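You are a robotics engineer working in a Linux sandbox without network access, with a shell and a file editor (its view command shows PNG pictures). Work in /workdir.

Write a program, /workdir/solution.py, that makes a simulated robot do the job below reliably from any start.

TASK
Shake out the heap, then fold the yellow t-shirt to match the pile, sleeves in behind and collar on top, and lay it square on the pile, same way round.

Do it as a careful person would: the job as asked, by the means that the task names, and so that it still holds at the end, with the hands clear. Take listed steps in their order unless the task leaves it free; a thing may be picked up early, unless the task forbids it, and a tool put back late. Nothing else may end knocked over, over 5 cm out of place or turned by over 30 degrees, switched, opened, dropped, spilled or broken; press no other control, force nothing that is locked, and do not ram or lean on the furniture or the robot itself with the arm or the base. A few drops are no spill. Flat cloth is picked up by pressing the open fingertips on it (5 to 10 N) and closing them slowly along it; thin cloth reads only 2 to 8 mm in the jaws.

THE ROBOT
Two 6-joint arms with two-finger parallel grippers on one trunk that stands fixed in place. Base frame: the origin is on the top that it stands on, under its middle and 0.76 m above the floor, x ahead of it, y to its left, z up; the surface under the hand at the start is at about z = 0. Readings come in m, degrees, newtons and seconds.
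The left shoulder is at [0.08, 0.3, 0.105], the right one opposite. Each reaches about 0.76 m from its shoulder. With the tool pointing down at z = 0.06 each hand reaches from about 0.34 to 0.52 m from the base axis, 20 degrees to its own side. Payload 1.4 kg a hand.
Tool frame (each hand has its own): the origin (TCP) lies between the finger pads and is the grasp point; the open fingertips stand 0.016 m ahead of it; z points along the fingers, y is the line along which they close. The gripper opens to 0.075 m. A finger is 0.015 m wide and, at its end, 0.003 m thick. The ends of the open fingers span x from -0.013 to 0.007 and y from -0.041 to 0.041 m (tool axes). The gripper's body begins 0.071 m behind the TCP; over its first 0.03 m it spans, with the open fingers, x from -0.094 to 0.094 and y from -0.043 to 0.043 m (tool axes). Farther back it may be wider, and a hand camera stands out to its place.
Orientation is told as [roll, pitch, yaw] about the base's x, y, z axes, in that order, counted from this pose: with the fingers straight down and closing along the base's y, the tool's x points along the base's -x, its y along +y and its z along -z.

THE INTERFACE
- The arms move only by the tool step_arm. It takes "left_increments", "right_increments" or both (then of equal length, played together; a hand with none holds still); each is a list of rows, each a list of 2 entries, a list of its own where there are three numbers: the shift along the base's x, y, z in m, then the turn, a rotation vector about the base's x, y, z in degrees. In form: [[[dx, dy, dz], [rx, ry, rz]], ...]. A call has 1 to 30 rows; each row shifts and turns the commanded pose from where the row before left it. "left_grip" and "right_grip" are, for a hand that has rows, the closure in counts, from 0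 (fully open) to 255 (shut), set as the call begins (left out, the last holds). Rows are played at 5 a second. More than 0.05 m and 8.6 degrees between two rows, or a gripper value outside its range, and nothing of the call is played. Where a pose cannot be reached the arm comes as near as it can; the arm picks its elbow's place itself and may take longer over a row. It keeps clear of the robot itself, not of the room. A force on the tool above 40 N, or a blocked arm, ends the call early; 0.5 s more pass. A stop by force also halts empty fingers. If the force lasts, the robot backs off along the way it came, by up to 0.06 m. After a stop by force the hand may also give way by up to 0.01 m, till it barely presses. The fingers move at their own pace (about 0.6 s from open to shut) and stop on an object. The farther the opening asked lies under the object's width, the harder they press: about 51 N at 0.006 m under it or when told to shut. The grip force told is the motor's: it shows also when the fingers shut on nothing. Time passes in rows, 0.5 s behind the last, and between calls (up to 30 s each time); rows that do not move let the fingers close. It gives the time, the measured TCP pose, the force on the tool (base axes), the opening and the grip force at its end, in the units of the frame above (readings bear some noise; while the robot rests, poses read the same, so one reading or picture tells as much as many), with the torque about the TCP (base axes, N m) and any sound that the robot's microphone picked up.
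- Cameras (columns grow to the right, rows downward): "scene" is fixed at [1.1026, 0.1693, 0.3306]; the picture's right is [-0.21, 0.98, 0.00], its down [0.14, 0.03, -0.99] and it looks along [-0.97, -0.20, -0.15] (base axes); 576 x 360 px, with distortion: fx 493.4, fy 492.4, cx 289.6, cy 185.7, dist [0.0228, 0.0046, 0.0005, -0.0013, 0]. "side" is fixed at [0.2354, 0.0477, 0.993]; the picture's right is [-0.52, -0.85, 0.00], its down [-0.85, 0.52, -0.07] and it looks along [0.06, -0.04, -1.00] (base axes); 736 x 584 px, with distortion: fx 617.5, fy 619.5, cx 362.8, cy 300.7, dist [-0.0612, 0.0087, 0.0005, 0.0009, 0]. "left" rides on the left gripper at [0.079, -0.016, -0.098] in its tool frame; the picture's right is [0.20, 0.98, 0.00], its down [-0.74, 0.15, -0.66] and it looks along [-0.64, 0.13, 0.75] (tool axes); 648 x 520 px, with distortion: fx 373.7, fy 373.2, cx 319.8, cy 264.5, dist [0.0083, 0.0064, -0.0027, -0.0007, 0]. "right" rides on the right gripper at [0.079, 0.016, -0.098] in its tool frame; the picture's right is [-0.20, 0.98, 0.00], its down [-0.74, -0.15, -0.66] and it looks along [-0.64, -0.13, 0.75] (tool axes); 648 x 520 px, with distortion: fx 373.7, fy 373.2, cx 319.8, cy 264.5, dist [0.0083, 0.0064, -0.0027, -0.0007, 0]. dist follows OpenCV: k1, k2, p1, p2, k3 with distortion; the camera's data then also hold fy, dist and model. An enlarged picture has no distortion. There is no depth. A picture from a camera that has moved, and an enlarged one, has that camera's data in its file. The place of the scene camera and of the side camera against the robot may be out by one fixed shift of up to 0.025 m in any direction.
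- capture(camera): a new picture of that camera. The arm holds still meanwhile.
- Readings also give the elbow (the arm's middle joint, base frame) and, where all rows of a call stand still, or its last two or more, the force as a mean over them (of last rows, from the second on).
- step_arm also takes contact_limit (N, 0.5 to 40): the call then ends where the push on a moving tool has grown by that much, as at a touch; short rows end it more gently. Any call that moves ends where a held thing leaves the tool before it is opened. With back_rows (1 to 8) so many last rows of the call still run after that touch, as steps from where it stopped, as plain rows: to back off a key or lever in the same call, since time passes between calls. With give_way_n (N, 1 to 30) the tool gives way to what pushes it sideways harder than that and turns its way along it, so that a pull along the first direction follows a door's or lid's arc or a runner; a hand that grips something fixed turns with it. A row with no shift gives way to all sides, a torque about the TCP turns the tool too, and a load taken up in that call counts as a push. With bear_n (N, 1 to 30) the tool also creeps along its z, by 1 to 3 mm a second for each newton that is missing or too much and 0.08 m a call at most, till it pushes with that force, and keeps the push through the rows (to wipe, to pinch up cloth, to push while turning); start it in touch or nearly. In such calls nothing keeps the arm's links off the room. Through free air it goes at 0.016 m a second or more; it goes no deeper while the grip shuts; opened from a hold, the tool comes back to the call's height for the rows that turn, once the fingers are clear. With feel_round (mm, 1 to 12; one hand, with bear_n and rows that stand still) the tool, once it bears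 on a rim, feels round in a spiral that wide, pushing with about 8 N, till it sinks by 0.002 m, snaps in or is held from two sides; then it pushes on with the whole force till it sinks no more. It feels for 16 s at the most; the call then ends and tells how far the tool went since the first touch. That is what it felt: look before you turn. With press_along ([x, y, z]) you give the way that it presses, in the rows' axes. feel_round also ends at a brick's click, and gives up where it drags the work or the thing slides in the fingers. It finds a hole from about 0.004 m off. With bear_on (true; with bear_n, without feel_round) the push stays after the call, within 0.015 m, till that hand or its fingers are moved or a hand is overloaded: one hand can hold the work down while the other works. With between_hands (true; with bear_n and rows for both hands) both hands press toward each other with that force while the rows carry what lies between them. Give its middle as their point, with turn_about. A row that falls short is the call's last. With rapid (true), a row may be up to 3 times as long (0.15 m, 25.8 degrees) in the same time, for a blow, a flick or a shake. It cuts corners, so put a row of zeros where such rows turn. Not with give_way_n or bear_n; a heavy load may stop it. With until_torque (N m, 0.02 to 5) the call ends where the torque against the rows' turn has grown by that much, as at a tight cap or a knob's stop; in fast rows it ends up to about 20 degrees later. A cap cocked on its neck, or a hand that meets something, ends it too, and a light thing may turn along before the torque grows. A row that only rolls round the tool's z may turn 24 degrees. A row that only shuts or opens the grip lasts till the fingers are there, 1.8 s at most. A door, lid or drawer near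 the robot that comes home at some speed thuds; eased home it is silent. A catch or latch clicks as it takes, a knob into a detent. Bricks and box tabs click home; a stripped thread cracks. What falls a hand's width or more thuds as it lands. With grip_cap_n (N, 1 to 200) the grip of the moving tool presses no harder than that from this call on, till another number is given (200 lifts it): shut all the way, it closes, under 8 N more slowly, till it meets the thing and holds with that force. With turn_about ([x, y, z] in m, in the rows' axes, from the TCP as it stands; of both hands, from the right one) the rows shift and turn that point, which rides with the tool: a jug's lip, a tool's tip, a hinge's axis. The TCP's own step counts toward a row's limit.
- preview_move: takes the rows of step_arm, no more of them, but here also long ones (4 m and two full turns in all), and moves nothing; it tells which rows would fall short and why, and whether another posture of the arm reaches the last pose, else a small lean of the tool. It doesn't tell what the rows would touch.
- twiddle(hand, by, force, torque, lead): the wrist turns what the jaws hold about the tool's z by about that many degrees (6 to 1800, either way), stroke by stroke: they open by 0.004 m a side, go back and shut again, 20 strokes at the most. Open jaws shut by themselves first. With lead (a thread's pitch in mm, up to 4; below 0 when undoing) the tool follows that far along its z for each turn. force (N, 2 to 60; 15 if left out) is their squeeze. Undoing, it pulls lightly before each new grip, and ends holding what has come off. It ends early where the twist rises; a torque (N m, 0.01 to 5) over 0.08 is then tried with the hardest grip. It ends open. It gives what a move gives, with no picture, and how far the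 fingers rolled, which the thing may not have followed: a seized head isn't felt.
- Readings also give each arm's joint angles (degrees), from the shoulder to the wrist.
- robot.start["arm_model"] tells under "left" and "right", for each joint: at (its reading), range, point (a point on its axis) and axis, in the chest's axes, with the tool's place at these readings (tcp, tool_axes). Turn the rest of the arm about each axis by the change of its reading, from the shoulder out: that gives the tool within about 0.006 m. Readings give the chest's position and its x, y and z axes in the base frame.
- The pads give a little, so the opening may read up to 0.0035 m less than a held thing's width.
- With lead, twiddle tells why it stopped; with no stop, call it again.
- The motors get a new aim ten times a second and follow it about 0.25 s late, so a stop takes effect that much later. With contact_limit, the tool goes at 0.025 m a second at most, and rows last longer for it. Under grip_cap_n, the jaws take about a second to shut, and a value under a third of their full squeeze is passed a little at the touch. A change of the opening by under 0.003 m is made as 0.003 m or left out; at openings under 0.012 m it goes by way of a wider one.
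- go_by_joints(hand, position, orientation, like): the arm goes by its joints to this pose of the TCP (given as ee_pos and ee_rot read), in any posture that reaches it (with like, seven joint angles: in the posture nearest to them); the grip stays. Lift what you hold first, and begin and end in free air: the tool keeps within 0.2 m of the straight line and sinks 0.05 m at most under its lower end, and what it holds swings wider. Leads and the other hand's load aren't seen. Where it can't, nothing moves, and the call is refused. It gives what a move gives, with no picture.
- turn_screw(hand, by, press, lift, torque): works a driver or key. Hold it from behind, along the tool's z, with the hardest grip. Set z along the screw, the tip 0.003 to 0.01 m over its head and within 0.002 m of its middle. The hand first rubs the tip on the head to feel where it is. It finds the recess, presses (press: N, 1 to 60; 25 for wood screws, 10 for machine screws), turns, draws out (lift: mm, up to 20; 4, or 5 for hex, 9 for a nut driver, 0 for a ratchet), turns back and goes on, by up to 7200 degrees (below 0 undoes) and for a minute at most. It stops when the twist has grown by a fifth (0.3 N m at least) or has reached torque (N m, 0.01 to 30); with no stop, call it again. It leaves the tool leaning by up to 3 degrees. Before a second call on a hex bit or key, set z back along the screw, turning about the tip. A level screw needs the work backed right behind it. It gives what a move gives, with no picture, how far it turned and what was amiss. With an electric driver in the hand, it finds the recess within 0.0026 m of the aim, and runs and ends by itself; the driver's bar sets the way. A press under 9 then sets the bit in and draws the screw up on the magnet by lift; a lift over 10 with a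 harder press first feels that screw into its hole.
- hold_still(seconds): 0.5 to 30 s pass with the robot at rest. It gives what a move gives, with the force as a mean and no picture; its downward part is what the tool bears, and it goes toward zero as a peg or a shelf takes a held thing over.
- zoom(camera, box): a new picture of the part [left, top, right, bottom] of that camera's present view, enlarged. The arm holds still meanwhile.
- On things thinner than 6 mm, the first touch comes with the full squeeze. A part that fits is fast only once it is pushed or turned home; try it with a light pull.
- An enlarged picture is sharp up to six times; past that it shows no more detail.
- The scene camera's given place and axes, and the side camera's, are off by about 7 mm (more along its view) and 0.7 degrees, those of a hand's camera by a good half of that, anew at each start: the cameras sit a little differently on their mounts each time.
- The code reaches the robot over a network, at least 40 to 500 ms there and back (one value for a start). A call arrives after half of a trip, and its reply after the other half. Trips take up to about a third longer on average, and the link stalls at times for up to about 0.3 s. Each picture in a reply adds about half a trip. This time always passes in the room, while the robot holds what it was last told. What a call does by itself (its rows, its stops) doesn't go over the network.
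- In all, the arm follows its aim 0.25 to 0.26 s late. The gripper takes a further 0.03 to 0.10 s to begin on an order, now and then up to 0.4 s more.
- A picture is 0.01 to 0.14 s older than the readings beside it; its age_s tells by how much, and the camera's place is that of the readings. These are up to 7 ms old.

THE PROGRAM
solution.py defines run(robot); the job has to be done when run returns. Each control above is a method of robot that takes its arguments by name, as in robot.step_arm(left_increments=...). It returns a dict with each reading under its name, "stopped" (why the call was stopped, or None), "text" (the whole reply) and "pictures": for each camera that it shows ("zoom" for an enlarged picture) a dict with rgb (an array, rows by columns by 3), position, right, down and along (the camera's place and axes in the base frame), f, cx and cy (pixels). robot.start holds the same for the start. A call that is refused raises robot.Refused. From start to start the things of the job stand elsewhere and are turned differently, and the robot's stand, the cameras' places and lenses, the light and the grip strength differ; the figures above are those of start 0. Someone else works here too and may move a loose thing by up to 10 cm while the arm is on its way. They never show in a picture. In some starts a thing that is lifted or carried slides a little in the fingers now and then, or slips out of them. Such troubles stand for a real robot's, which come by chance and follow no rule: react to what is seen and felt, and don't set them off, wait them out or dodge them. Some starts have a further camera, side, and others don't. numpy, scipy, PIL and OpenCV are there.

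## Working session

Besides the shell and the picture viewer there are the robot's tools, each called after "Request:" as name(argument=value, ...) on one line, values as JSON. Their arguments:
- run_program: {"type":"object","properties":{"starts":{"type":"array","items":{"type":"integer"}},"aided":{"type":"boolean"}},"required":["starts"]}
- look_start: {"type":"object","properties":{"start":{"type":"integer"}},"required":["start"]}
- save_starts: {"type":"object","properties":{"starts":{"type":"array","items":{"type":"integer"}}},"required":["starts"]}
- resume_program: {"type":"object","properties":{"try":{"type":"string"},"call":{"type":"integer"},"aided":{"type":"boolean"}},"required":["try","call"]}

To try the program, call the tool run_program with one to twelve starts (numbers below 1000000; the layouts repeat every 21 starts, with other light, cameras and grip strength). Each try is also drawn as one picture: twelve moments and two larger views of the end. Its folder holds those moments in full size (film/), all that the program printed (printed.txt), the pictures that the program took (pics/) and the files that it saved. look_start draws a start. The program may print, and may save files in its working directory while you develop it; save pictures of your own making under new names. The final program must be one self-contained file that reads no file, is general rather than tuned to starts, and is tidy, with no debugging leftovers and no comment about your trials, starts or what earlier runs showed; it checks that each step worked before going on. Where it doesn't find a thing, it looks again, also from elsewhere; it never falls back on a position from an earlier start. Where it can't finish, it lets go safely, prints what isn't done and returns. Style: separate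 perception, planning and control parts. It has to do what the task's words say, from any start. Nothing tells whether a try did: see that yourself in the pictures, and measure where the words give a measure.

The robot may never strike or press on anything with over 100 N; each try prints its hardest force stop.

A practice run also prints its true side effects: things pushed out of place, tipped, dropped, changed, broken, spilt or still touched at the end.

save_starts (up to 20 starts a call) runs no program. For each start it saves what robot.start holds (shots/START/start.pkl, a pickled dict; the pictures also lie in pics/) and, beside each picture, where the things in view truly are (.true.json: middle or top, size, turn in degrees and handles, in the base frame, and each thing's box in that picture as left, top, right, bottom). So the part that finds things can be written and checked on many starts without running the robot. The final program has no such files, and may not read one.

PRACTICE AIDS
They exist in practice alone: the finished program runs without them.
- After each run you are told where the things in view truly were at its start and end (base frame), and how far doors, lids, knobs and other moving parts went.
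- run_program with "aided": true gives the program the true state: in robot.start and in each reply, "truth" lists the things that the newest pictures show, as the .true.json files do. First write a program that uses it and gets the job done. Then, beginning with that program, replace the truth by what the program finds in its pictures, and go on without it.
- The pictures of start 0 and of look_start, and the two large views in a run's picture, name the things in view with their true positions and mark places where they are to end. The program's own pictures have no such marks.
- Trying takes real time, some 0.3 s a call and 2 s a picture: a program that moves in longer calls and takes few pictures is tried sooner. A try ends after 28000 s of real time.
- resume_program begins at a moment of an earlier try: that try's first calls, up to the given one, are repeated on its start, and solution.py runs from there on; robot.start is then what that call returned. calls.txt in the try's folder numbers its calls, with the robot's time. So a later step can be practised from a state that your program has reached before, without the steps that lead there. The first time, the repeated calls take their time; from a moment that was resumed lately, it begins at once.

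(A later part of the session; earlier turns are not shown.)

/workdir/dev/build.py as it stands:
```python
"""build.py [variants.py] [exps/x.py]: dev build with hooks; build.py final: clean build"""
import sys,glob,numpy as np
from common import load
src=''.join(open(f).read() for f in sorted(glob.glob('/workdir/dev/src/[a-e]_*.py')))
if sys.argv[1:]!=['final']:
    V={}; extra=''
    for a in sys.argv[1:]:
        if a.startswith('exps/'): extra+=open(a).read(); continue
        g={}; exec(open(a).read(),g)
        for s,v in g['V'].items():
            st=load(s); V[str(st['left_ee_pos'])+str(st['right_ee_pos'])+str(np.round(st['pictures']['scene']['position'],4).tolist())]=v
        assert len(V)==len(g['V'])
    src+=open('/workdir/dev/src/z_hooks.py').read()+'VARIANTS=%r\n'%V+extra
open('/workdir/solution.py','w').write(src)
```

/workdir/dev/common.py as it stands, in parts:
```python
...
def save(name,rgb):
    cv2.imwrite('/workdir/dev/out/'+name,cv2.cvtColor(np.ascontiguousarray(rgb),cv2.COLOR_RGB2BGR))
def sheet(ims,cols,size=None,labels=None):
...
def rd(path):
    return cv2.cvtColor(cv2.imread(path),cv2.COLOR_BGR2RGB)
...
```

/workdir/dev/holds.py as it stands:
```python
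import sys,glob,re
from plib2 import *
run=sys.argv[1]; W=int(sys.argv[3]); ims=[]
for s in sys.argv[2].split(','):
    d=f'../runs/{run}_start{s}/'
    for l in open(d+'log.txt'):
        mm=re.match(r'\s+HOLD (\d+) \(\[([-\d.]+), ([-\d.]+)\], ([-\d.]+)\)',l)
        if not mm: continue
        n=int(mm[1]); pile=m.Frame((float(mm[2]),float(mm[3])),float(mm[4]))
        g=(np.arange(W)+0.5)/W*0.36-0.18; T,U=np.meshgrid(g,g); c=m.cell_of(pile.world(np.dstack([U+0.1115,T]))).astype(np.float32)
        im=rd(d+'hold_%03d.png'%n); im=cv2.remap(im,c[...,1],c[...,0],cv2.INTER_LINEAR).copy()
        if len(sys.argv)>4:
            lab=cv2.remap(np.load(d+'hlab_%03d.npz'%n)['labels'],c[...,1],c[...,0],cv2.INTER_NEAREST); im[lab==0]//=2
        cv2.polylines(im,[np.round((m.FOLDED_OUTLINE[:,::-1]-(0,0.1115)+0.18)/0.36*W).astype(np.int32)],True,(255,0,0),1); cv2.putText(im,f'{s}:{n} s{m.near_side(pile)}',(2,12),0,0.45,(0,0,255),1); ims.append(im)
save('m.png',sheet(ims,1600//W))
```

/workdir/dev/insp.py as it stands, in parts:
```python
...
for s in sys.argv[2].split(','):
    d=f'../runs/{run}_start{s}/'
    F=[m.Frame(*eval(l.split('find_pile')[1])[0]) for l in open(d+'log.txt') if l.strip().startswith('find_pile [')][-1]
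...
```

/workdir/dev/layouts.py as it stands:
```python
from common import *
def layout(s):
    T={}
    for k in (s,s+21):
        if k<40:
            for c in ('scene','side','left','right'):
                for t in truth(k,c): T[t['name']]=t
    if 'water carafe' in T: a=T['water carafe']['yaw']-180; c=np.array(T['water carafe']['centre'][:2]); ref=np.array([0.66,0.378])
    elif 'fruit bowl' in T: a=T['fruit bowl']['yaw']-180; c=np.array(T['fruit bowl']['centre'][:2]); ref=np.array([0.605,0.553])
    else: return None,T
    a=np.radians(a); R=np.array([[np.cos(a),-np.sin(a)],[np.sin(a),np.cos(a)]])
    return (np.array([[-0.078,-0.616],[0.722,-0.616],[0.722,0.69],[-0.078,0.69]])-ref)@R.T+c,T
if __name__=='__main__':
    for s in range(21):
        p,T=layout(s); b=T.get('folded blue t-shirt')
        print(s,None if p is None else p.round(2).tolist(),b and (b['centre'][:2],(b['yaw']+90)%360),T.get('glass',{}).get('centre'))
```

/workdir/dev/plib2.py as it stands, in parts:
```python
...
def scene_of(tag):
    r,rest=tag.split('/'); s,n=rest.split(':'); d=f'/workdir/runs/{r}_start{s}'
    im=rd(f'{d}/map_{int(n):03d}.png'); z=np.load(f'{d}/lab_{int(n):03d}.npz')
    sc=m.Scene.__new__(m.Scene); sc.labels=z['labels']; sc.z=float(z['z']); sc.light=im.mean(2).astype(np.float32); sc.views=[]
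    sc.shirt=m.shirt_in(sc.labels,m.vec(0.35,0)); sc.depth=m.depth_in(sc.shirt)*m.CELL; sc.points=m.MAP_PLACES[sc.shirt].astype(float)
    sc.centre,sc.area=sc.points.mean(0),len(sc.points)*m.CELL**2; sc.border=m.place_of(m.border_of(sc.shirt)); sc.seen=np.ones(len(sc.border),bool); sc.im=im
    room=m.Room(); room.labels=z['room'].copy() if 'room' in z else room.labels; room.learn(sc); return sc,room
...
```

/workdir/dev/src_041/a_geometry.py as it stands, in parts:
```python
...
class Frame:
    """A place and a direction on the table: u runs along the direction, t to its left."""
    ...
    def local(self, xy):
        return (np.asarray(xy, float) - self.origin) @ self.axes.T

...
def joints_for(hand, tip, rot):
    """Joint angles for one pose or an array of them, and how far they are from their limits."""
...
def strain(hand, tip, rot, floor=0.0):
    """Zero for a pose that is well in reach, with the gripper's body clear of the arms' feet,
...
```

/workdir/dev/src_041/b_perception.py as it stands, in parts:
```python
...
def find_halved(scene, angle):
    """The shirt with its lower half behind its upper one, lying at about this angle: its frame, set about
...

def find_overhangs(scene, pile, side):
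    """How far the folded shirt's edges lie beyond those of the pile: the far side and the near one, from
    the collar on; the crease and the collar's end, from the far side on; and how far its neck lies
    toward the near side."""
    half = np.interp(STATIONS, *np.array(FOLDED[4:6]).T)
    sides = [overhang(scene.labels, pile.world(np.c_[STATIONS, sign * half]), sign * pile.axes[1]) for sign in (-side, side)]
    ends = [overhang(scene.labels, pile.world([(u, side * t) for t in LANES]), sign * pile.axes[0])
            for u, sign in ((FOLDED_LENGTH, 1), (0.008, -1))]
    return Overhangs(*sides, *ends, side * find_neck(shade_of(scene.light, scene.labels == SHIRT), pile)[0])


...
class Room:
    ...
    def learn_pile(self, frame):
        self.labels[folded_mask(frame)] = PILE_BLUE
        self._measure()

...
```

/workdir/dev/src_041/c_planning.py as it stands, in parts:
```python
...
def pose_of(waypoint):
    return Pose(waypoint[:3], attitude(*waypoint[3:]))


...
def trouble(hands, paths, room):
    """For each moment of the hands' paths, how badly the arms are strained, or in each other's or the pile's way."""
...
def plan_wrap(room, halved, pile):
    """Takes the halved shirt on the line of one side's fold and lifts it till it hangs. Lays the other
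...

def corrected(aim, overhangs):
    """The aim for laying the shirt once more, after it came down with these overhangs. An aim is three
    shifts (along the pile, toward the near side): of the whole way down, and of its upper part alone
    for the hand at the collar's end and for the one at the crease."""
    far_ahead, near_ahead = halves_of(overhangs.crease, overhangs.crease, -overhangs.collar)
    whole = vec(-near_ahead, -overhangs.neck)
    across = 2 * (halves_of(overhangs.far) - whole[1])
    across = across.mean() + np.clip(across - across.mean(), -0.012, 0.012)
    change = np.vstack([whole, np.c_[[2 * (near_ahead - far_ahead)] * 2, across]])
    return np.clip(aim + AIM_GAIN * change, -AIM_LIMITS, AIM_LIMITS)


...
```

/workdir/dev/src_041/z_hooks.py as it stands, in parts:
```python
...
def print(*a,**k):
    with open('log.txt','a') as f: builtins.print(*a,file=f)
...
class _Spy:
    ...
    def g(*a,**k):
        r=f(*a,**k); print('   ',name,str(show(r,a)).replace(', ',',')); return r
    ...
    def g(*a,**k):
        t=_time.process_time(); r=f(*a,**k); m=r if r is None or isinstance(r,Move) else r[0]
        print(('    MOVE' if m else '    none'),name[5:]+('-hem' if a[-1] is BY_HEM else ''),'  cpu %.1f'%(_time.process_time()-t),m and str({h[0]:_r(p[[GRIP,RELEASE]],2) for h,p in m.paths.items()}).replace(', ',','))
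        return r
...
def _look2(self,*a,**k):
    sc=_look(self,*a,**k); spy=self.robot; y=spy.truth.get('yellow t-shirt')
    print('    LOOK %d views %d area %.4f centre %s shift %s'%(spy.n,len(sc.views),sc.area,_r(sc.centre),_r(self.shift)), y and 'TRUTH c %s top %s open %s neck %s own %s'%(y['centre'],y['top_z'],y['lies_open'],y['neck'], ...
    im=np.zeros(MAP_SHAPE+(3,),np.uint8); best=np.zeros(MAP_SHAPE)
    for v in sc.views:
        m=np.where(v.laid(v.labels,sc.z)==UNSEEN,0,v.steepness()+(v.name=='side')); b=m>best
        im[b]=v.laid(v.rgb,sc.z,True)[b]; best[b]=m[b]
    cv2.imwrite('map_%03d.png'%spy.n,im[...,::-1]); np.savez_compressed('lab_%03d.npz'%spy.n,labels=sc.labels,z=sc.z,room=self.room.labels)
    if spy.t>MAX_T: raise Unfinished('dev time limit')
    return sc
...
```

View /workdir/dev/out/m.png

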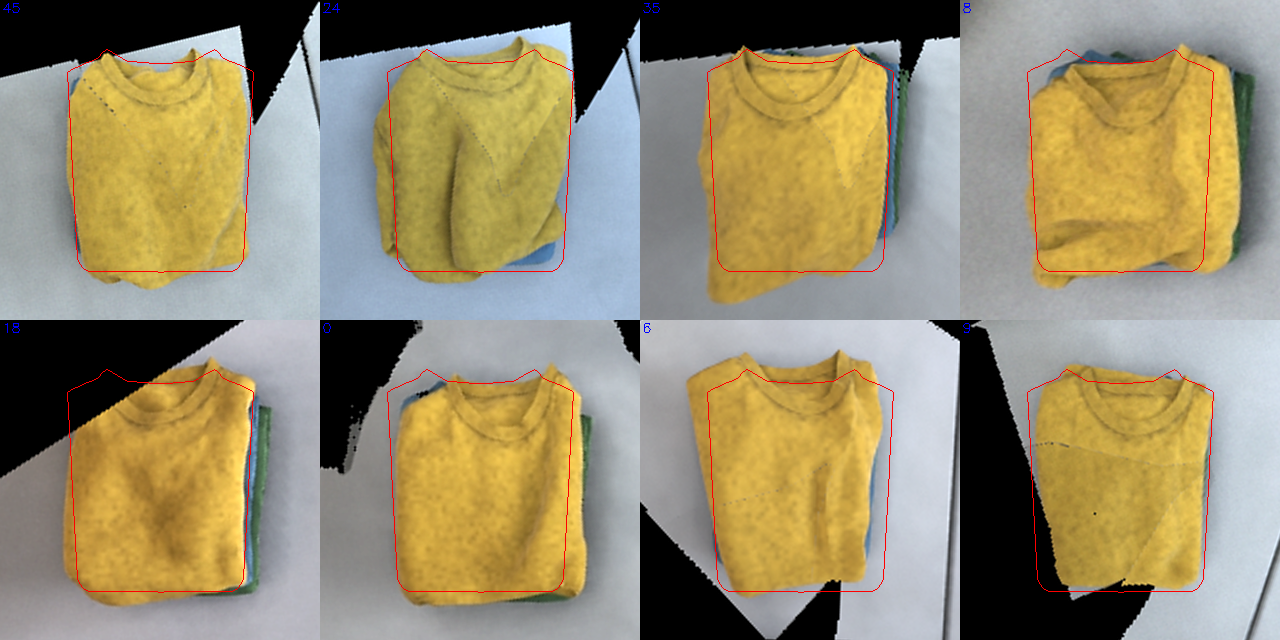

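View /workdir/runs/042_start45/film.png

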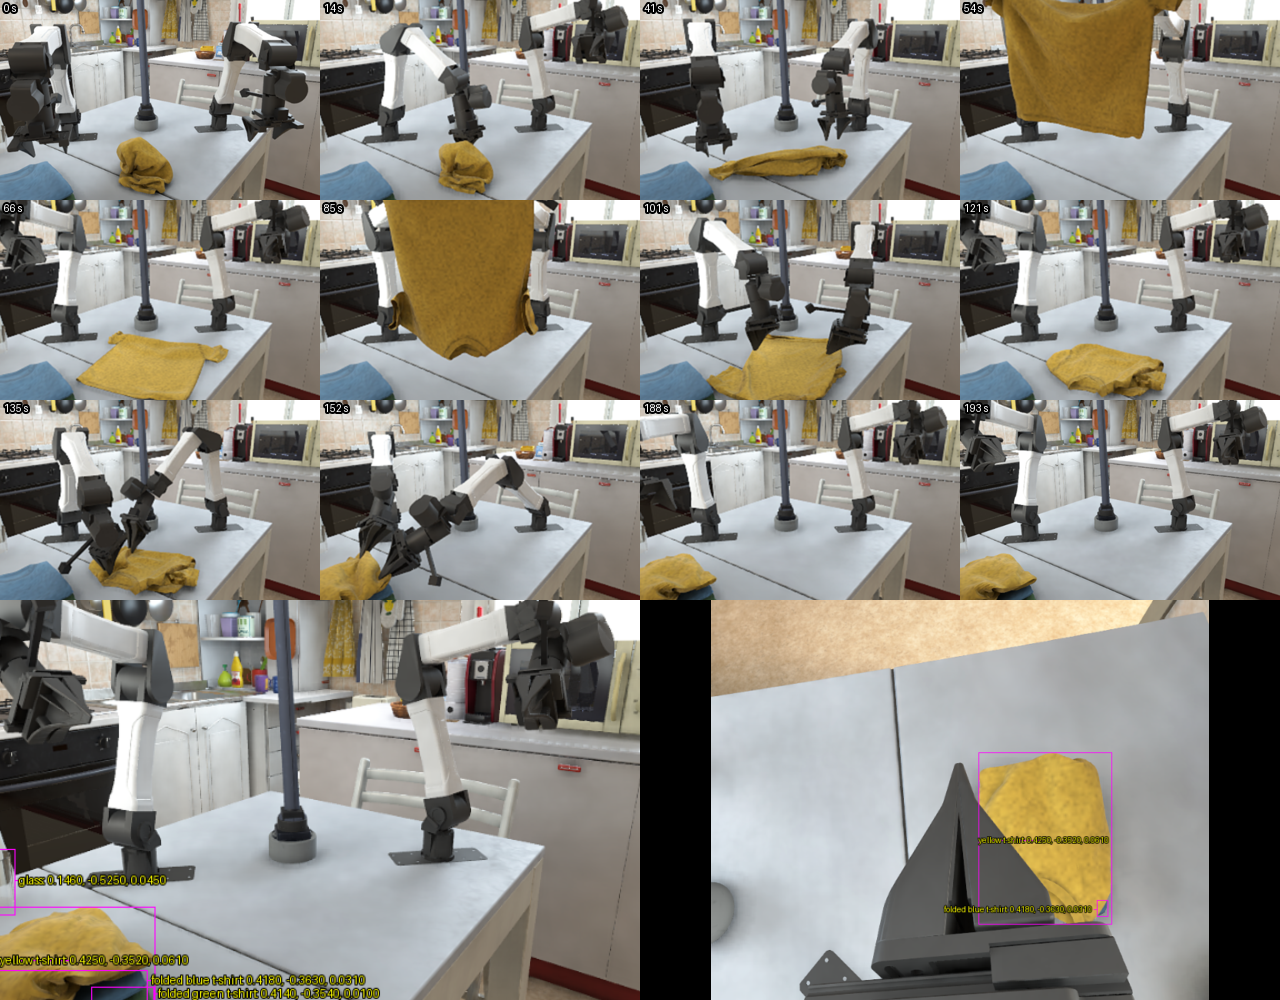

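```bash
cd /workdir/dev; python3 holds.py 042 45,24,35,8,18,0,6 228;  for s in 45 24 35 8 18 0 6; do echo "== $s"; grep -E "find_overhangs|corrected|HOLD" ../runs/042_start$s/log.txt | sed 's/^ *//; s/HOLD \([0-9]*\) ([^)]*) (\([0-9.]*\).*/top \2/; s/99/_/g; s/find_overhangs//; s/corrected/  aim/' | tr '\n' ' ' | sed 's/top/\ntop/g' | cut -c1-260; echo; done
```

```text
== 45

top 0.091  [[_,_,_,_,_,_,_,_,_,_,10,10,10,6,4,-2],[_,_,_,_,_,_,_,_,-16,-12,_,_,_,_,_,_],[22,20,16,14,14,14,10,4,2,2,-2,_],[_,_,_,_,_,_,_,_,_,_,_,_],0]   aim [[-0.002,0.0],[-0.019,0.008],[-0.019,0.009]] 
top 0.093  [[_,_,_,_,_,_,_,_,_,10,12,10,8,6,4,2],[_,_,_,_,_,_,-16,-14,-14,-12,_,_,_,_,_,_],[18,18,16,14,14,14,14,8,2,2,-4,_],[_,_,_,_,_,_,_,_,_,_,_,_],0]   aim [[-0.005,0.0],[-0.03,0.017],[-0.03,0.019]] 
top 0.102  [[_,_,_,_,_,_,_,_,_,-2,-4,-4,-4,-4,-2,-4],[_,_,_,_,_,_,-18,_,-16,-16,_,_,_,_,_,_],[8,10,8,14,16,14,6,2,2,0,_,_],[_,_,_,_,_,_,_,_,_,_,_,_],0]  [[-8,-6,-4,-4,-2,-2,0,2,2,-2,-2,-2,-2,-4,-2,-4],[-6,-2,0,2,2,4,4,6,6,6,12,16,14,12,14,16],[8,10,12,16,16,14

== 24

top 0.0_  [[-52,_,_,_,_,_,_,_,_,_,_,_,_,_,_,_],[_,_,_,_,_,_,_,-6,-8,_,_,_,_,_,_,_],[_,_,_,_,_,28,26,26,18,_,_,_],[_,_,-34,-28,-10,_,-4,_,_,_,_,_],0]   aim [[-0.014,0.0],[-0.007,-0.036],[-0.007,-0.036]] 
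top 0.092  [[_,_,_,_,_,_,_,_,_,_,_,_,_,_,_,_],[_,_,_,_,_,-8,-8,-10,_,_,_,_,_,_,_,_],[_,_,_,_,_,16,10,-2,_,_,_,_],[_,-2,4,0,0,2,2,_,_,_,_,_],10]  [[_,_,-2,4,4,6,6,8,6,6,6,6,4,4,4,2],[8,8,6,8,8,8,6,8,4,2,0,-2,0,4,4,_],[-6,6,10,12,12,16,10,-2,-10,-12,-18,-24],[_,

== 35

top 0.097  [[_,_,_,_,_,_,_,_,_,_,_,_,_,_,_,_],[_,_,_,_,_,_,_,_,-18,_,_,_,_,_,_,_],[-2,-4,-2,_,_,_,_,_,_,_,_,_],[_,_,_,_,-6,-6,_,_,_,_,_,_],0]  [[_,_,_,_,_,_,_,_,_,_,_,_,_,_,_,_],[-12,-12,-10,-8,-6,-4,-4,-4,-2,-4,-6,-6,-8,-10,-14,-18],[-2,-2,-2,-4,-6,-8,-10,-8,

== 8

top 0.0_  [[_,_,-12,0,8,10,10,14,18,20,22,24,24,34,36,32],[_,_,_,_,_,_,_,_,_,_,_,_,_,_,_,_],[16,12,14,12,10,8,4,_,_,_,_,_],[-38,_,_,_,_,_,_,_,_,_,_,_],-24]   aim [[-0.008,0.017],[-0.003,-0.02],[-0.003,-0.003]] 
top 0.093  [[-38,_,-12,-4,-2,-2,2,4,8,10,10,10,18,18,16,10],[_,_,_,_,_,_,_,_,_,_,_,_,_,_,_,_],[28,18,16,14,14,12,8,4,-2,_,_,_],[-42,_,-24,_,_,_,_,_,_,_,_,_],-8]   aim [[-0.011,0.022],[-0.025,-0.036],[-0.025,-0.003]] 
top 0.097  [[_,-8,-4,-6,-4,-2,-4,-2,-2,0,2,2,2,-2,-4,-6],[_,_,_,_,_,_,_,_,_,_,_,_,_,_,_,_],[14,12,4,0,0,-2,-4,-8,-12,_,_,_],[_,_,-8,_,_,_,_,_,_,_,_,_],-8]  [[_,-8,-4,-4,-2,-2,-2,-2,-2,0,4,4,2,0,-4,-6],[16,18,20,22,24,26,28,28,30,30,28,30,28,26,24,24],[12,10,2,

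== 18

top 0.089  [[_,_,_,_,-2,0,0,0,0,2,2,4,4,4,4,0],[_,_,_,_,_,_,_,-12,-12,-12,-12,_,_,_,_,_],[30,38,36,34,28,26,20,14,6,_,_,_],[_,_,_,_,_,_,-10,-6,_,_,_,_],0]   aim [[-0.008,-0.0],[-0.028,-0.001],[-0.028,0.004]] 
top 0.093  [[_,_,_,_,2,4,8,8,10,12,12,14,12,12,14,14],[_,_,_,_,_,_,-10,-10,-10,-10,-8,_,_,_,_,_],[16,18,16,14,10,6,2,_,_,_,_,_],[_,_,_,_,_,_,_,_,_,10,14,10],12]   aim [[-0.004,-0.008],[-0.03,0.024],[-0.03,0.038]] 
top 0.091  [[_,_,_,_,-4,-2,0,2,2,4,6,8,8,8,8,8],[_,_,_,_,_,_,_,-14,-16,-14,_,_,_,_,_,_],[6,8,10,10,8,6,2,0,_,_,_,_],[_,_,_,_,_,_,_,_,_,_,10,_],0]  [[_,_,-8,-6,-4,0,0,2,4,6,8,8,8,10,8,8],[-6,-6,-4,-4,-6,-8,-8,-8,-6,-8,-6,-8,-4,-4,-4,-2],[6,10,10,10,10,8,6,4,2,2

== 0

top 0.089  [[-34,-30,-28,-26,-26,-24,_,_,_,_,_,_,_,_,_,_],[_,_,_,_,_,_,_,-6,-4,-4,-2,-4,_,_,_,_],[8,16,16,16,14,14,12,10,10,_,_,_],[_,_,_,_,_,_,_,_,_,_,_,_],0]   aim [[-0.007,0.0],[-0.005,-0.039],[-0.005,-0.034]] 
top 0.089  [[_,_,_,-12,-8,-10,-8,-8,-6,-6,-6,-6,-4,-4,-4,-6],[_,_,_,_,_,_,-4,-4,-2,_,_,-4,_,_,_,_],[10,10,12,10,8,6,6,_,_,_,_,_],[_,_,_,_,_,_,_,_,_,_,_,_],0]  [[_,_,_,-12,-8,-8,-8,-8,-6,-6,-4,-6,-4,-4,-4,-4],[4,4,8,8,10,10,10,10,12,10,12,12,14,18,18,20],[10,10

== 6

top 0.088  [[_,6,6,6,4,2,2,0,0,-2,-2,-6,-6,-8,-12,_],[_,_,_,_,_,_,_,-24,_,_,_,_,_,_,_,_],[-10,18,20,18,14,12,8,6,4,2,_,_],[-10,-4,-10,-12,_,-12,-10,-6,2,4,-2,_],2]   aim [[-0.003,-0.001],[-0.01,0.008],[-0.01,-0.004]] 
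top 0.085  [[_,4,4,4,2,0,0,0,-2,-4,-6,-8,-8,-12,-12,_],[_,_,_,_,_,_,_,_,_,_,_,_,_,_,_,_],[_,6,10,8,6,4,0,_,_,_,_,_],[0,4,6,-2,-4,-4,-6,-4,0,8,4,0],14]  [[12,10,10,_,_,_,_,_,_,_,-4,-6,-6,_,_,_],[-14,-10,-8,-8,-8,-8,-12,-14,-14,-14,-16,-14,-14,-20,-20,-18],[-10,
```

View /workdir/dev/out/m.png

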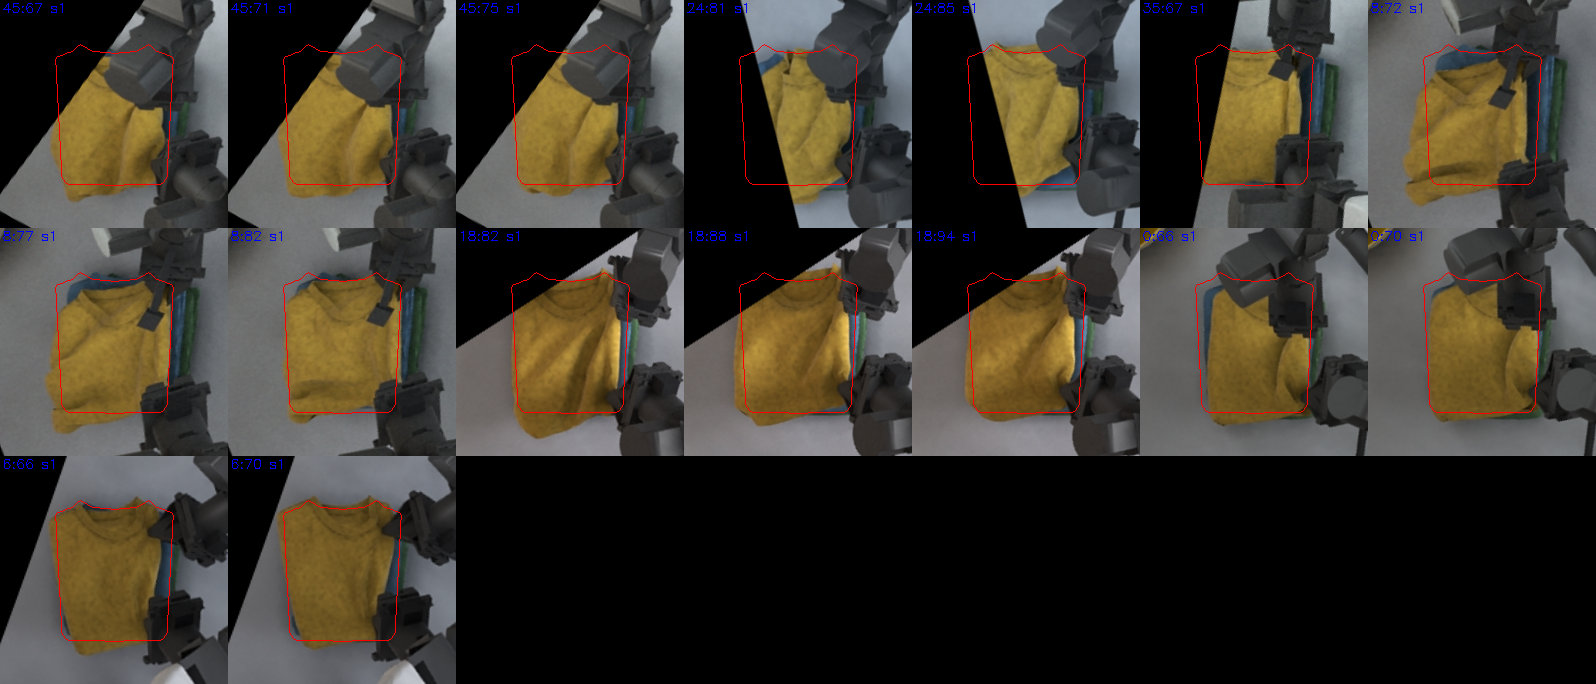

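```bash
cd /workdir/dev; python3 build.py; cat > t43.py <<'EOF'
from plib2 import *
np.set_printoptions(linewidth=200,suppress=True)
sc,room=scene_of('042/56:56'); F=m.Frame((0.745,-0.117),79.8); room.learn_pile(F); h=m.find_halved(sc,140)
_s=m.suited; got=[]
def s2(legs,step,room,slack=8):
    r=_s(legs,step,room,slack); got.append(r); return r
m.suited=s2
for lead in (0.3,0.45,0.8):
  for dx in (0,0.015,0.03):
    m.LEAD=lead; got.clear(); mv=m.plan_wrap(room,h,m.Frame(F.origin+(dx,0),F.angle)); print(lead,dx,bool(mv),[round(float(g[1]),1) for g in got])
    if not mv and got:
        paths,eff=got[0]; tr=np.sqrt(m.trouble(paths,np.array(list(paths.values())),room))
        for i in np.flatnonzero(tr>3)[:5]:
            ps={h:m.pose_of(p[i]) for h,p in paths.items()}
            print('     ',i,round(tr[i],1),[(h[0],np.round(p.tip,3).tolist(),np.round(m.joints_for(h,*p)[0]).astype(int).tolist(),round(float(m.strain(h,*p)),1)) for h,p in ps.items()])
EOF
python3 t43.py; rm -f log.txt; for d in ../runs/039_* ../runs/040_* ../runs/042_*; do grep -E "find_laid|find_halved" $d/log.txt | awk -v d=${d##*/} '/find_laid/{l=$2} /find_halved/{ if(l!="") print d,l,$2; l=""}' | sed 's/\[(\[[^]]*\],/ a/g; s/_start/\//'; done
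```

```text
0.3 0 True [199.1, 2.3]
0.3 0.015 False [34.1]
      40 20.3 [('l', [0.798, 0.072, 0.247], [-18, 67, 36, -29, -6, 46], 0.0), ('r', [0.798, -0.07, 0.247], [20, 74, 14, 10, -17, 166], 19.0)]
0.3 0.03 False [327.0]
      28 3.8 [('l', [0.678, 0.084, 0.377], [-20, 34, 46, 15, -6, 51], 0.0), ('r', [0.681, -0.053, 0.377], [23, 32, 64, -5, -15, 117], 2.8)]
      29 7.2 [('l', [0.698, 0.084, 0.377], [-21, 35, 71, -36, -1, 48], 0.0), ('r', [0.694, -0.054, 0.377], [23, 37, 49, 11, -16, 121], 6.9)]
      30 12.0 [('l', [0.718, 0.083, 0.377], [-21, 47, 29, 13, 2, 45], 0.0), ('r', [0.708, -0.055, 0.377], [21, 48, 27, 28, -12, 125], 10.7)]
      31 31.0 [('l', [0.739, 0.082, 0.377], [-22, 57, 14, 15, 9, 43], 21.6), ('r', [0.721, -0.056, 0.377], [21, 55, 14, 34, -10, 149], 19.7)]
      32 36.9 [('l', [0.759, 0.081, 0.377], [-21, 57, 14, 17, 7, 39], 30.0), ('r', [0.734, -0.056, 0.377], [23, 59, 14, 26, -16, 167], 19.0)]
0.45 0 False [121.5]
      32 20.8 [('l', [0.782, 0.072, 0.312], [-18, 67, 14, -1, -6, 29], 19.5), ('r', [0.76, -0.066, 0.312], [22, 63, 46, -42, -24, 110], 0.0)]
      33 20.5 [('l', [0.784, 0.072, 0.304], [-18, 68, 14, -1, -4, 29], 19.2), ('r', [0.765, -0.067, 0.304], [18, 53, 48, -16, -10, 109], 0.0)]
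      34 20.6 [('l', [0.786, 0.071, 0.296], [-18, 69, 14, -1, -3, 27], 19.4), ('r', [0.77, -0.068, 0.296], [18, 56, 49, -21, -13, 110], 0.0)]
      35 20.9 [('l', [0.788, 0.071, 0.288], [-18, 69, 14, 0, -3, 26], 19.6), ('r', [0.775, -0.069, 0.288], [19, 57, 46, -18, -15, 108], 0.0)]
      36 21.9 [('l', [0.79, 0.071, 0.279], [-18, 69, 14, 2, -3, 22], 20.6), ('r', [0.78, -0.07, 0.279], [18, 58, 42, -13, -13, 102], 0.0)]
0.45 0.015 False [423.3]
      28 3.2 [('l', [0.676, 0.083, 0.377], [-21, 40, 30, 28, -5, 49], 0.0), ('r', [0.68, -0.055, 0.377], [23, 31, 65, -5, -16, 117], 2.5)]
      29 8.4 [('l', [0.696, 0.082, 0.377], [-21, 38, 42, 10, -1, 46], 0.0), ('r', [0.693, -0.056, 0.377], [22, 37, 49, 12, -14, 121], 7.1)]
      30 12.0 [('l', [0.717, 0.081, 0.377], [-22, 46, 31, 11, 3, 43], 0.0), ('r', [0.706, -0.057, 0.377], [21, 49, 22, 32, -12, 124], 10.4)]
      31 42.8 [('l', [0.737, 0.08, 0.377], [-22, 56, 14, 17, 9, 40], 23.2), ('r', [0.719, -0.058, 0.377], [22, 53, 19, 31, -12, 149], 35.0)]
      32 58.7 [('l', [0.757, 0.079, 0.377], [-21, 57, 14, 18, 6, 38], 30.8), ('r', [0.732, -0.059, 0.377], [21, 55, 20, 25, -9, 163], 49.4)]
0.45 0.03 False [343.6]
      30 6.8 [('l', [0.706, 0.083, 0.377], [-20, 39, 44, 6, -5, 50], 0.0), ('r', [0.711, -0.056, 0.377], [22, 44, 37, 17, -16, 119], 4.8)]
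      31 22.6 [('l', [0.725, 0.083, 0.377], [-22, 46, 36, 2, 6, 49], 0.0), ('r', [0.726, -0.057, 0.377], [21, 52, 23, 24, -14, 136], 22.1)]
      32 29.6 [('l', [0.744, 0.083, 0.377], [-22, 59, 14, 11, 8, 45], 20.3), ('r', [0.74, -0.057, 0.377], [21, 59, 14, 24, -10, 164], 19.1)]
      33 37.2 [('l', [0.763, 0.083, 0.377], [-21, 59, 14, 13, 6, 41], 28.2), ('r', [0.754, -0.058, 0.377], [21, 61, 14, 21, -9, 170], 22.1)]
      34 37.3 [('l', [0.77, 0.081, 0.355], [-21, 60, 14, 14, 7, 37], 28.9), ('r', [0.763, -0.06, 0.355], [20, 63, 14, 20, -9, 169], 21.3)]
0.8 0 False [313.1]
      30 4.2 [('l', [0.703, 0.079, 0.377], [-20, 36, 52, -3, -5, 50], 0.0), ('r', [0.705, -0.06, 0.377], [21, 44, 32, 24, -12, 116], 1.8)]
      31 21.2 [('l', [0.722, 0.078, 0.377], [-22, 43, 43, -4, 3, 45], 0.0), ('r', [0.719, -0.061, 0.377], [20, 55, 14, 31, -11, 114], 19.0)]
      32 47.1 [('l', [0.742, 0.078, 0.377], [-22, 59, 14, 9, 7, 39], 19.1), ('r', [0.733, -0.062, 0.377], [19, 56, 17, 27, -1, 156], 42.2)]
      33 35.1 [('l', [0.761, 0.077, 0.377], [-20, 58, 14, 12, 3, 31], 27.7), ('r', [0.747, -0.063, 0.377], [18, 60, 14, 22, 4, 170], 19.0)]
      34 35.4 [('l', [0.769, 0.076, 0.355], [-20, 60, 14, 13, 5, 28], 28.1), ('r', [0.758, -0.065, 0.355], [17, 62, 14, 20, 2, 170], 19.1)]
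0.8 0.015 False [264.0]
      30 6.5 [('l', [0.71, 0.079, 0.377], [-20, 41, 42, 6, -7, 53], 0.0), ('r', [0.718, -0.061, 0.377], [21, 47, 32, 19, -14, 120], 5.5)]
      31 18.6 [('l', [0.727, 0.078, 0.377], [-20, 44, 43, -4, -6, 56], 0.0), ('r', [0.731, -0.062, 0.377], [21, 52, 25, 21, -15, 133], 18.5)]
      32 29.7 [('l', [0.745, 0.078, 0.377], [-22, 59, 14, 9, 6, 45], 19.4), ('r', [0.744, -0.063, 0.377], [20, 59, 14, 25, -7, 162], 20.1)]
      33 37.0 [('l', [0.762, 0.077, 0.377], [-21, 59, 14, 12, 7, 38], 28.2), ('r', [0.757, -0.064, 0.377], [19, 61, 14, 21, -4, 171], 21.8)]
      34 36.4 [('l', [0.773, 0.077, 0.344], [-21, 61, 14, 13, 7, 33], 28.4), ('r', [0.769, -0.064, 0.344], [19, 64, 14, 19, -3, 170], 20.5)]
0.8 0.03 False [268.7]
      30 4.7 [('l', [0.711, 0.08, 0.377], [-19, 43, 36, 12, -10, 53], 0.0), ('r', [0.72, -0.059, 0.377], [22, 44, 44, 5, -21, 116], 1.6)]
      31 8.3 [('l', [0.724, 0.08, 0.377], [-21, 42, 46, -6, -2, 53], 0.0), ('r', [0.729, -0.06, 0.377], [21, 51, 26, 19, -15, 120], 6.0)]
      32 35.1 [('l', [0.737, 0.08, 0.377], [-22, 50, 33, -1, 5, 48], 0.0), ('r', [0.738, -0.06, 0.377], [20, 56, 19, 23, -10, 149], 34.8)]
      33 29.5 [('l', [0.75, 0.081, 0.377], [-22, 60, 14, 7, 7, 43], 19.8), ('r', [0.747, -0.06, 0.377], [20, 60, 14, 22, -5, 166], 19.4)]
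      34 35.4 [('l', [0.763, 0.081, 0.377], [-21, 59, 14, 10, 6, 36], 26.7), ('r', [0.756, -0.06, 0.377], [20, 61, 14, 19, -4, 172], 21.0)]
039/10  a173.0),0.4396,[],{1:  a137.6),0.2279,[0.168,0.14],0.0013,0.0763]
039/12  a71.0),0.4092,[],{1:  a39.4),0.2366,[0.162,0.146],0.0016,0.0703]
039/15  a176.6),0.4,[],{1:  a141.3),0.2308,[0.118,0.134],0.0077,0.0814]
039/17  a79.7),0.4204,[],{1:  a42.2),0.2446,[0.148,0.148],0.0044,0.0352]
039/19  a-178.7),0.4283,[],{1:  a141.5),0.2303,[0.16,0.156],0.0012,0.0676]
039/2  a170.4),0.4153,[],{1:  a141.7),0.2228,[0.155,0.163],0.0017,0.0827]
039/29  a179.7),0.3993,[],{1:  a142.0),0.2201,[0.148,0.172],0.0017,0.0797]
039/37  a171.1),0.4115,[],{1:  a137.7),0.2278,[0.141,0.141],0.0017,0.0968]
039/4  a-176.3),0.4137,[],{1:  a143.1),0.2212,[0.137,0.153],0.004,0.0875]
039/5  a178.7),0.4097,[],{1:  a140.0),0.2221,[0.155,0.155],0.0022,0.0687]
039/6  a178.2),0.3896,[],{1:  a136.6),0.2647,[0.133,0.133],0.003,0.0371]
040/10  a170.6),0.4048,0.1579,1.0,0.0438]  a137.3),0.2203,[0.191,0.127],0.0017,0.0634]
040/17  a172.2),0.4127,0.1555,1.0,0.0678]  a137.5),0.2262,[0.16,0.156],0.0029,0.0875]
040/2  a171.8),0.4383,0.1591,1.0,0.0332]  a140.5),0.2292,[0.159,0.159],0.0022,0.0774]
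040/29  a175.2),0.4324,0.1612,0.9982,0.0275]  a142.5),0.2215,[0.145,0.169],0.001,0.0732]
040/35  a178.6),0.4149,0.1586,1.0,0.037]  a139.9),0.2252,[0.153,0.149],0.0023,0.0924]
040/5  a179.5),0.4318,0.1592,1.0,0.0283]  a142.2),0.2267,[0.156,0.156],0.0026,0.0712]
040/6  a177.5),0.4335,0.1595,1.0,0.0548]  a140.1),0.2272,[0.162,0.142],0.0029,0.0925]
040/9  a176.4),0.4046,0.1552,1.0,0.0359]  a139.7),0.2292,[0.17,0.146],0.0029,0.0611]
042/0  a165.5),0.3913,0.1425,1.0,0.0491]  a138.4),0.2295,[0.159,0.135],0.0043,0.0885,0.0993]
042/18  a-172.5),0.3925,0.1445,0.995,0.1387]  a138.1),0.2427,[0.143,0.151],0.0016,0.0763,0.1052]
042/24  a163.8),0.4042,0.1447,0.998,0.0446]  a141.3),0.2379,[0.161,0.157],0.0046,0.0817,0.0402]
042/3  a166.2),0.396,0.1437,0.9872,0.1374]  a143.4),0.2472,[0.142,0.138],0.0066,0.1427,0.1005]
042/35  a176.0),0.4143,0.1544,1.0,0.044]  a141.3),0.2294,[0.145,0.165],0.0077,0.0837,0.039]
042/45  a164.5),0.4087,0.1519,0.9971,0.0321]  a143.6),0.2308,[0.154,0.146],0.0049,0.0738,0.0442]
042/56  a179.2),0.4084,0.1556,1.0,0.0389]  a140.8),0.2351,[0.154,0.162],0.0014,0.0794,0.0351]
042/6  a178.0),0.4343,0.1559,1.0,0.0467]  a139.7),0.2332,[0.156,0.148],0.0052,0.0774,0.0676]
042/8  a174.9),0.4081,0.1623,1.0,0.0352]  a141.5),0.2307,[0.137,0.161],0.0012,0.0849,0.0732]
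042/9  a177.5),0.4081,0.162,1.0,0.0352]  a139.9),0.2212,[0.161,0.165],0.0023,0.0795,0.0367]
```

```bash
cd /workdir/dev; for s in 45 35; do grep END ../runs/042_start$s/log.txt | cut -c1-1500; done; cat > tr.py <<'EOF'
"""tr.py RUN: true corners of the yellow shirt at the end, in the true frame of the pile's top shirt"""
import sys,glob,re
from plib2 import *
from layouts import layout
for d in sorted(glob.glob(f'../runs/{sys.argv[1]}_start*'),key=lambda d:int(d.split('start')[1])):
    s=int(d.split('start')[1]); L=[l for l in open(d+'/log.txt') if l.startswith('END')]
    if not L: continue
    T=eval(L[0][4:]); y=T.get('yellow t-shirt'); b=T.get('folded blue t-shirt') or layout(s%21)[1].get('folded blue t-shirt') or dict(centre=[0.755,-0.008],yaw=168.8)
    if not y or y['centre'][2]<0.04: continue
    F=m.Frame(b['centre'][:2],b['yaw']-90); print(s,'top',y['top_z'],'mid',np.round(F.local(y['centre'][:2])*1000).astype(int).tolist(),'neck',np.round(F.local(y['neck'][:2])*1000).astype(int).tolist(),'corners',np.round(F.local(np.array(y['corners'])[:,:2])*1000).astype(int).tolist())
EOF
python3 tr.py 042; python3 tr.py 040
```

```text
END {'yellow t-shirt': {'name': 'yellow t-shirt', 'centre': [0.425, -0.352, 0.061], 'corners': [[0.285, -0.342, 0.042], [0.369, -0.471, 0.053], [0.544, -0.353, 0.072], [0.451, -0.229, 0.057]], 'top_z': 0.1, 'own_corners': [[0.364, -0.385, 0.043], [0.362, -0.379, 0.061], [0.389, -0.381, 0.062], [0.461, -0.38, 0.043]], 'lies_open': 0.27, 'neck': [0.335, -0.413, 0.046]}, 'folded blue t-shirt': {'name': 'folded blue t-shirt', 'centre': [0.418, -0.363, 0.031], 'size': [0.189, 0.229, 0.021], 'yaw': 121.0, 'tilt': 0, 'foot_top_z': [0.021, 0.042]}, 'folded green t-shirt': {'name': 'folded green t-shirt', 'centre': [0.414, -0.354, 0.01], 'size': [0.189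, 0.229, 0.021], 'yaw': 119.0, 'tilt': 0, 'foot_top_z': [-0.002, 0.022]}}
END {'yellow t-shirt': {'name': 'yellow t-shirt', 'centre': [0.759, -0.001, 0.061], 'corners': [[0.659, -0.084, 0.061], [0.831, -0.11, 0.047], [0.839, 0.082, 0.071], [0.705, 0.1, 0.061]], 'top_z': 0.093, 'own_corners': [[0.715, -0.083, 0.043], [0.693, -0.058, 0.055], [0.796, -0.008, 0.074], [0.767, -0.025, 0.042]], 'lies_open': 0.24, 'neck': [0.743, -0.107, 0.047]}, 'folded green t-shirt': {'name': 'folded green t-shirt', 'centre': [0.74, -0.004, 0.01], 'size': [0.189, 0.229, 0.021], 'yaw': 167.0, 'tilt': 0, 'foot_top_z': [-0.002, 0.022]}, 'folded blue t-shirt': {'name': 'folded blue t-shirt', 'centre': [0.752, -0.008, 0.031], 'size': [0.189, 0.229, 0.021], 'yaw': 170.0, 'tilt': 0, 'foot_top_z': [0.021, 0.042]}}
8 top 0.096 mid [14, 14] neck [-98, 10] corners [[-98, 106], [-78, -75], [114, -60], [100, 104]]
9 top 0.081 mid [8, 1] neck [-94, 11] corners [[114, 71], [-95, 84], [-114, -68], [106, -65]]
18 top 0.089 mid [11, 0] neck [-113, -4] corners [[-100, 94], [-126, -56], [103, -82], [104, 82]]
24 top 0.093 mid [-2, -3] neck [-122, -7] corners [[-123, 92], [-127, -60], [91, -100], [72, 83]]
35 top 0.093 mid [8, -6] neck [-99, -8] corners [[-91, 78], [-87, -96], [104, -70], [98, 65]]
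45 top 0.1 mid [12, 6] neck [-97, 0] corners [[-103, 87], [-98, -67], [113, -56], [97, 98]]
2 top 0.089 mid [9, 0] neck [-106, 13] corners [[-103, 87], [-90, -94], [110, -68], [104, 83]]
5 top 0.075 mid [5, -3] neck [-104, -6] corners [[102, 78], [-101, 82], [-91, -104], [116, -74]]
6 top 0.08 mid [20, -9] neck [-86, 11] corners [[133, 52], [-66, 84], [-85, -99], [126, -67]]
9 top 0.081 mid [12, 5] neck [-94, 3] corners [[116, 78], [-88, 92], [-96, -73], [108, -65]]
10 top 0.077 mid [42, -18] neck [-51, -1] corners [[151, 36], [-51, 78], [-81, -98], [145, -76]]
17 top 0.073 mid [39, -5] neck [-69, 4] corners [[151, 72], [-58, 90], [-79, -82], [136, -82]]
29 top 0.084 mid [41, -2] neck [-74, -15] corners [[-66, 69], [-75, -82], [138, -73], [130, 69]]
35 top 0.093 mid [24, -6] neck [-87, 5] corners [[-71, 77], [-79, -79], [123, -68], [123, 67]]
```

```bash
cd /workdir/dev; cat > grips.py <<'EOF'
"""grips.py W tag,tag..: maps with the next move's grips (red), true hem corners (blue), sleeve ends (green), neck (magenta)"""
import sys,re
from common import *
W=int(sys.argv[1]); ims=[]; x0,x1,y0,y1=eval(sys.argv[3]) if len(sys.argv)>3 else (0.04,0.6,-0.36,0.3)
for tag in sys.argv[2].split(','):
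    if '/' in tag: run,tag=tag.split('/')
    s,n=tag.split(':'); d=f'../runs/{run}_start{s}/'; L=open(d+'log.txt').read().split('\n')
    i=next(k for k,l in enumerate(L) if l.strip().startswith(f'LOOK {n} ')); im=rd(d+'map_%03d.png'%int(n)).astype(np.float32); im=np.clip(im*230/np.percentile(im,99),0,255).astype(np.uint8).copy()
    px=lambda p:(int((p[1]+0.7)/0.002),int((p[0]+0.1)/0.002)); name=''
    if 'own' in L[i]:
        own=eval(L[i].split('own')[1]); neck=eval(L[i].split('neck')[1].split('own')[0])
        for k,p in enumerate(own): cv2.circle(im,px(p),4,(0,0,255) if k<2 else (0,200,0),2)
        cv2.circle(im,px(neck),4,(255,0,255),2)
    for l in L[i+1:]:
        if 'LOOK' in l: break
        if 'MOVE' in l:
            name=l.split()[1]
            for g in eval(l[l.index('{'):]).values(): cv2.drawMarker(im,px(g[0]),(255,0,0),cv2.MARKER_CROSS,12,2)
    im=im[int((x0+0.1)/0.002):int((x1+0.1)/0.002),int((y0+0.7)/0.002):int((y1+0.7)/0.002)][::-1,::-1]
    im=cv2.resize(im,(W,int(W*im.shape[0]/im.shape[1])),interpolation=cv2.INTER_AREA); cv2.putText(im,f'{s}:{n} > {name}',(2,12),0,0.45,(255,0,0),1); ims.append(im)
save('m.png',sheet(ims,1600//W))
EOF
grep -h LOOK ../runs/042_start{0,6}/log.txt | awk '{printf "%s ",$2}'; grep -h LOOK ../runs/040_start12/log.txt | awk '{printf "%s ",$2}'; python3 grips.py 266 042/3:56,3:67,3:80,56:56,56:76,56:90,12:15,12:29,12:39,12:53,12:66,12:80,0:$(grep LOOK ../runs/042_start0/log.txt | tail -1 | awk '{print $2}'),6:$(grep LOOK ../runs/042_start6/log.txt | tail -1 | awk '{print $2}'),040/$(grep LOOK ../runs/040_start12/log.txt | awk 'NR>1&&NR<6{printf "12:%s,",$2}' | sed 's/,$//')
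```

```text
4 14 28 42 55 76 94 4 14 28 42 55 76 93 4 15 29 40 54 68 
```

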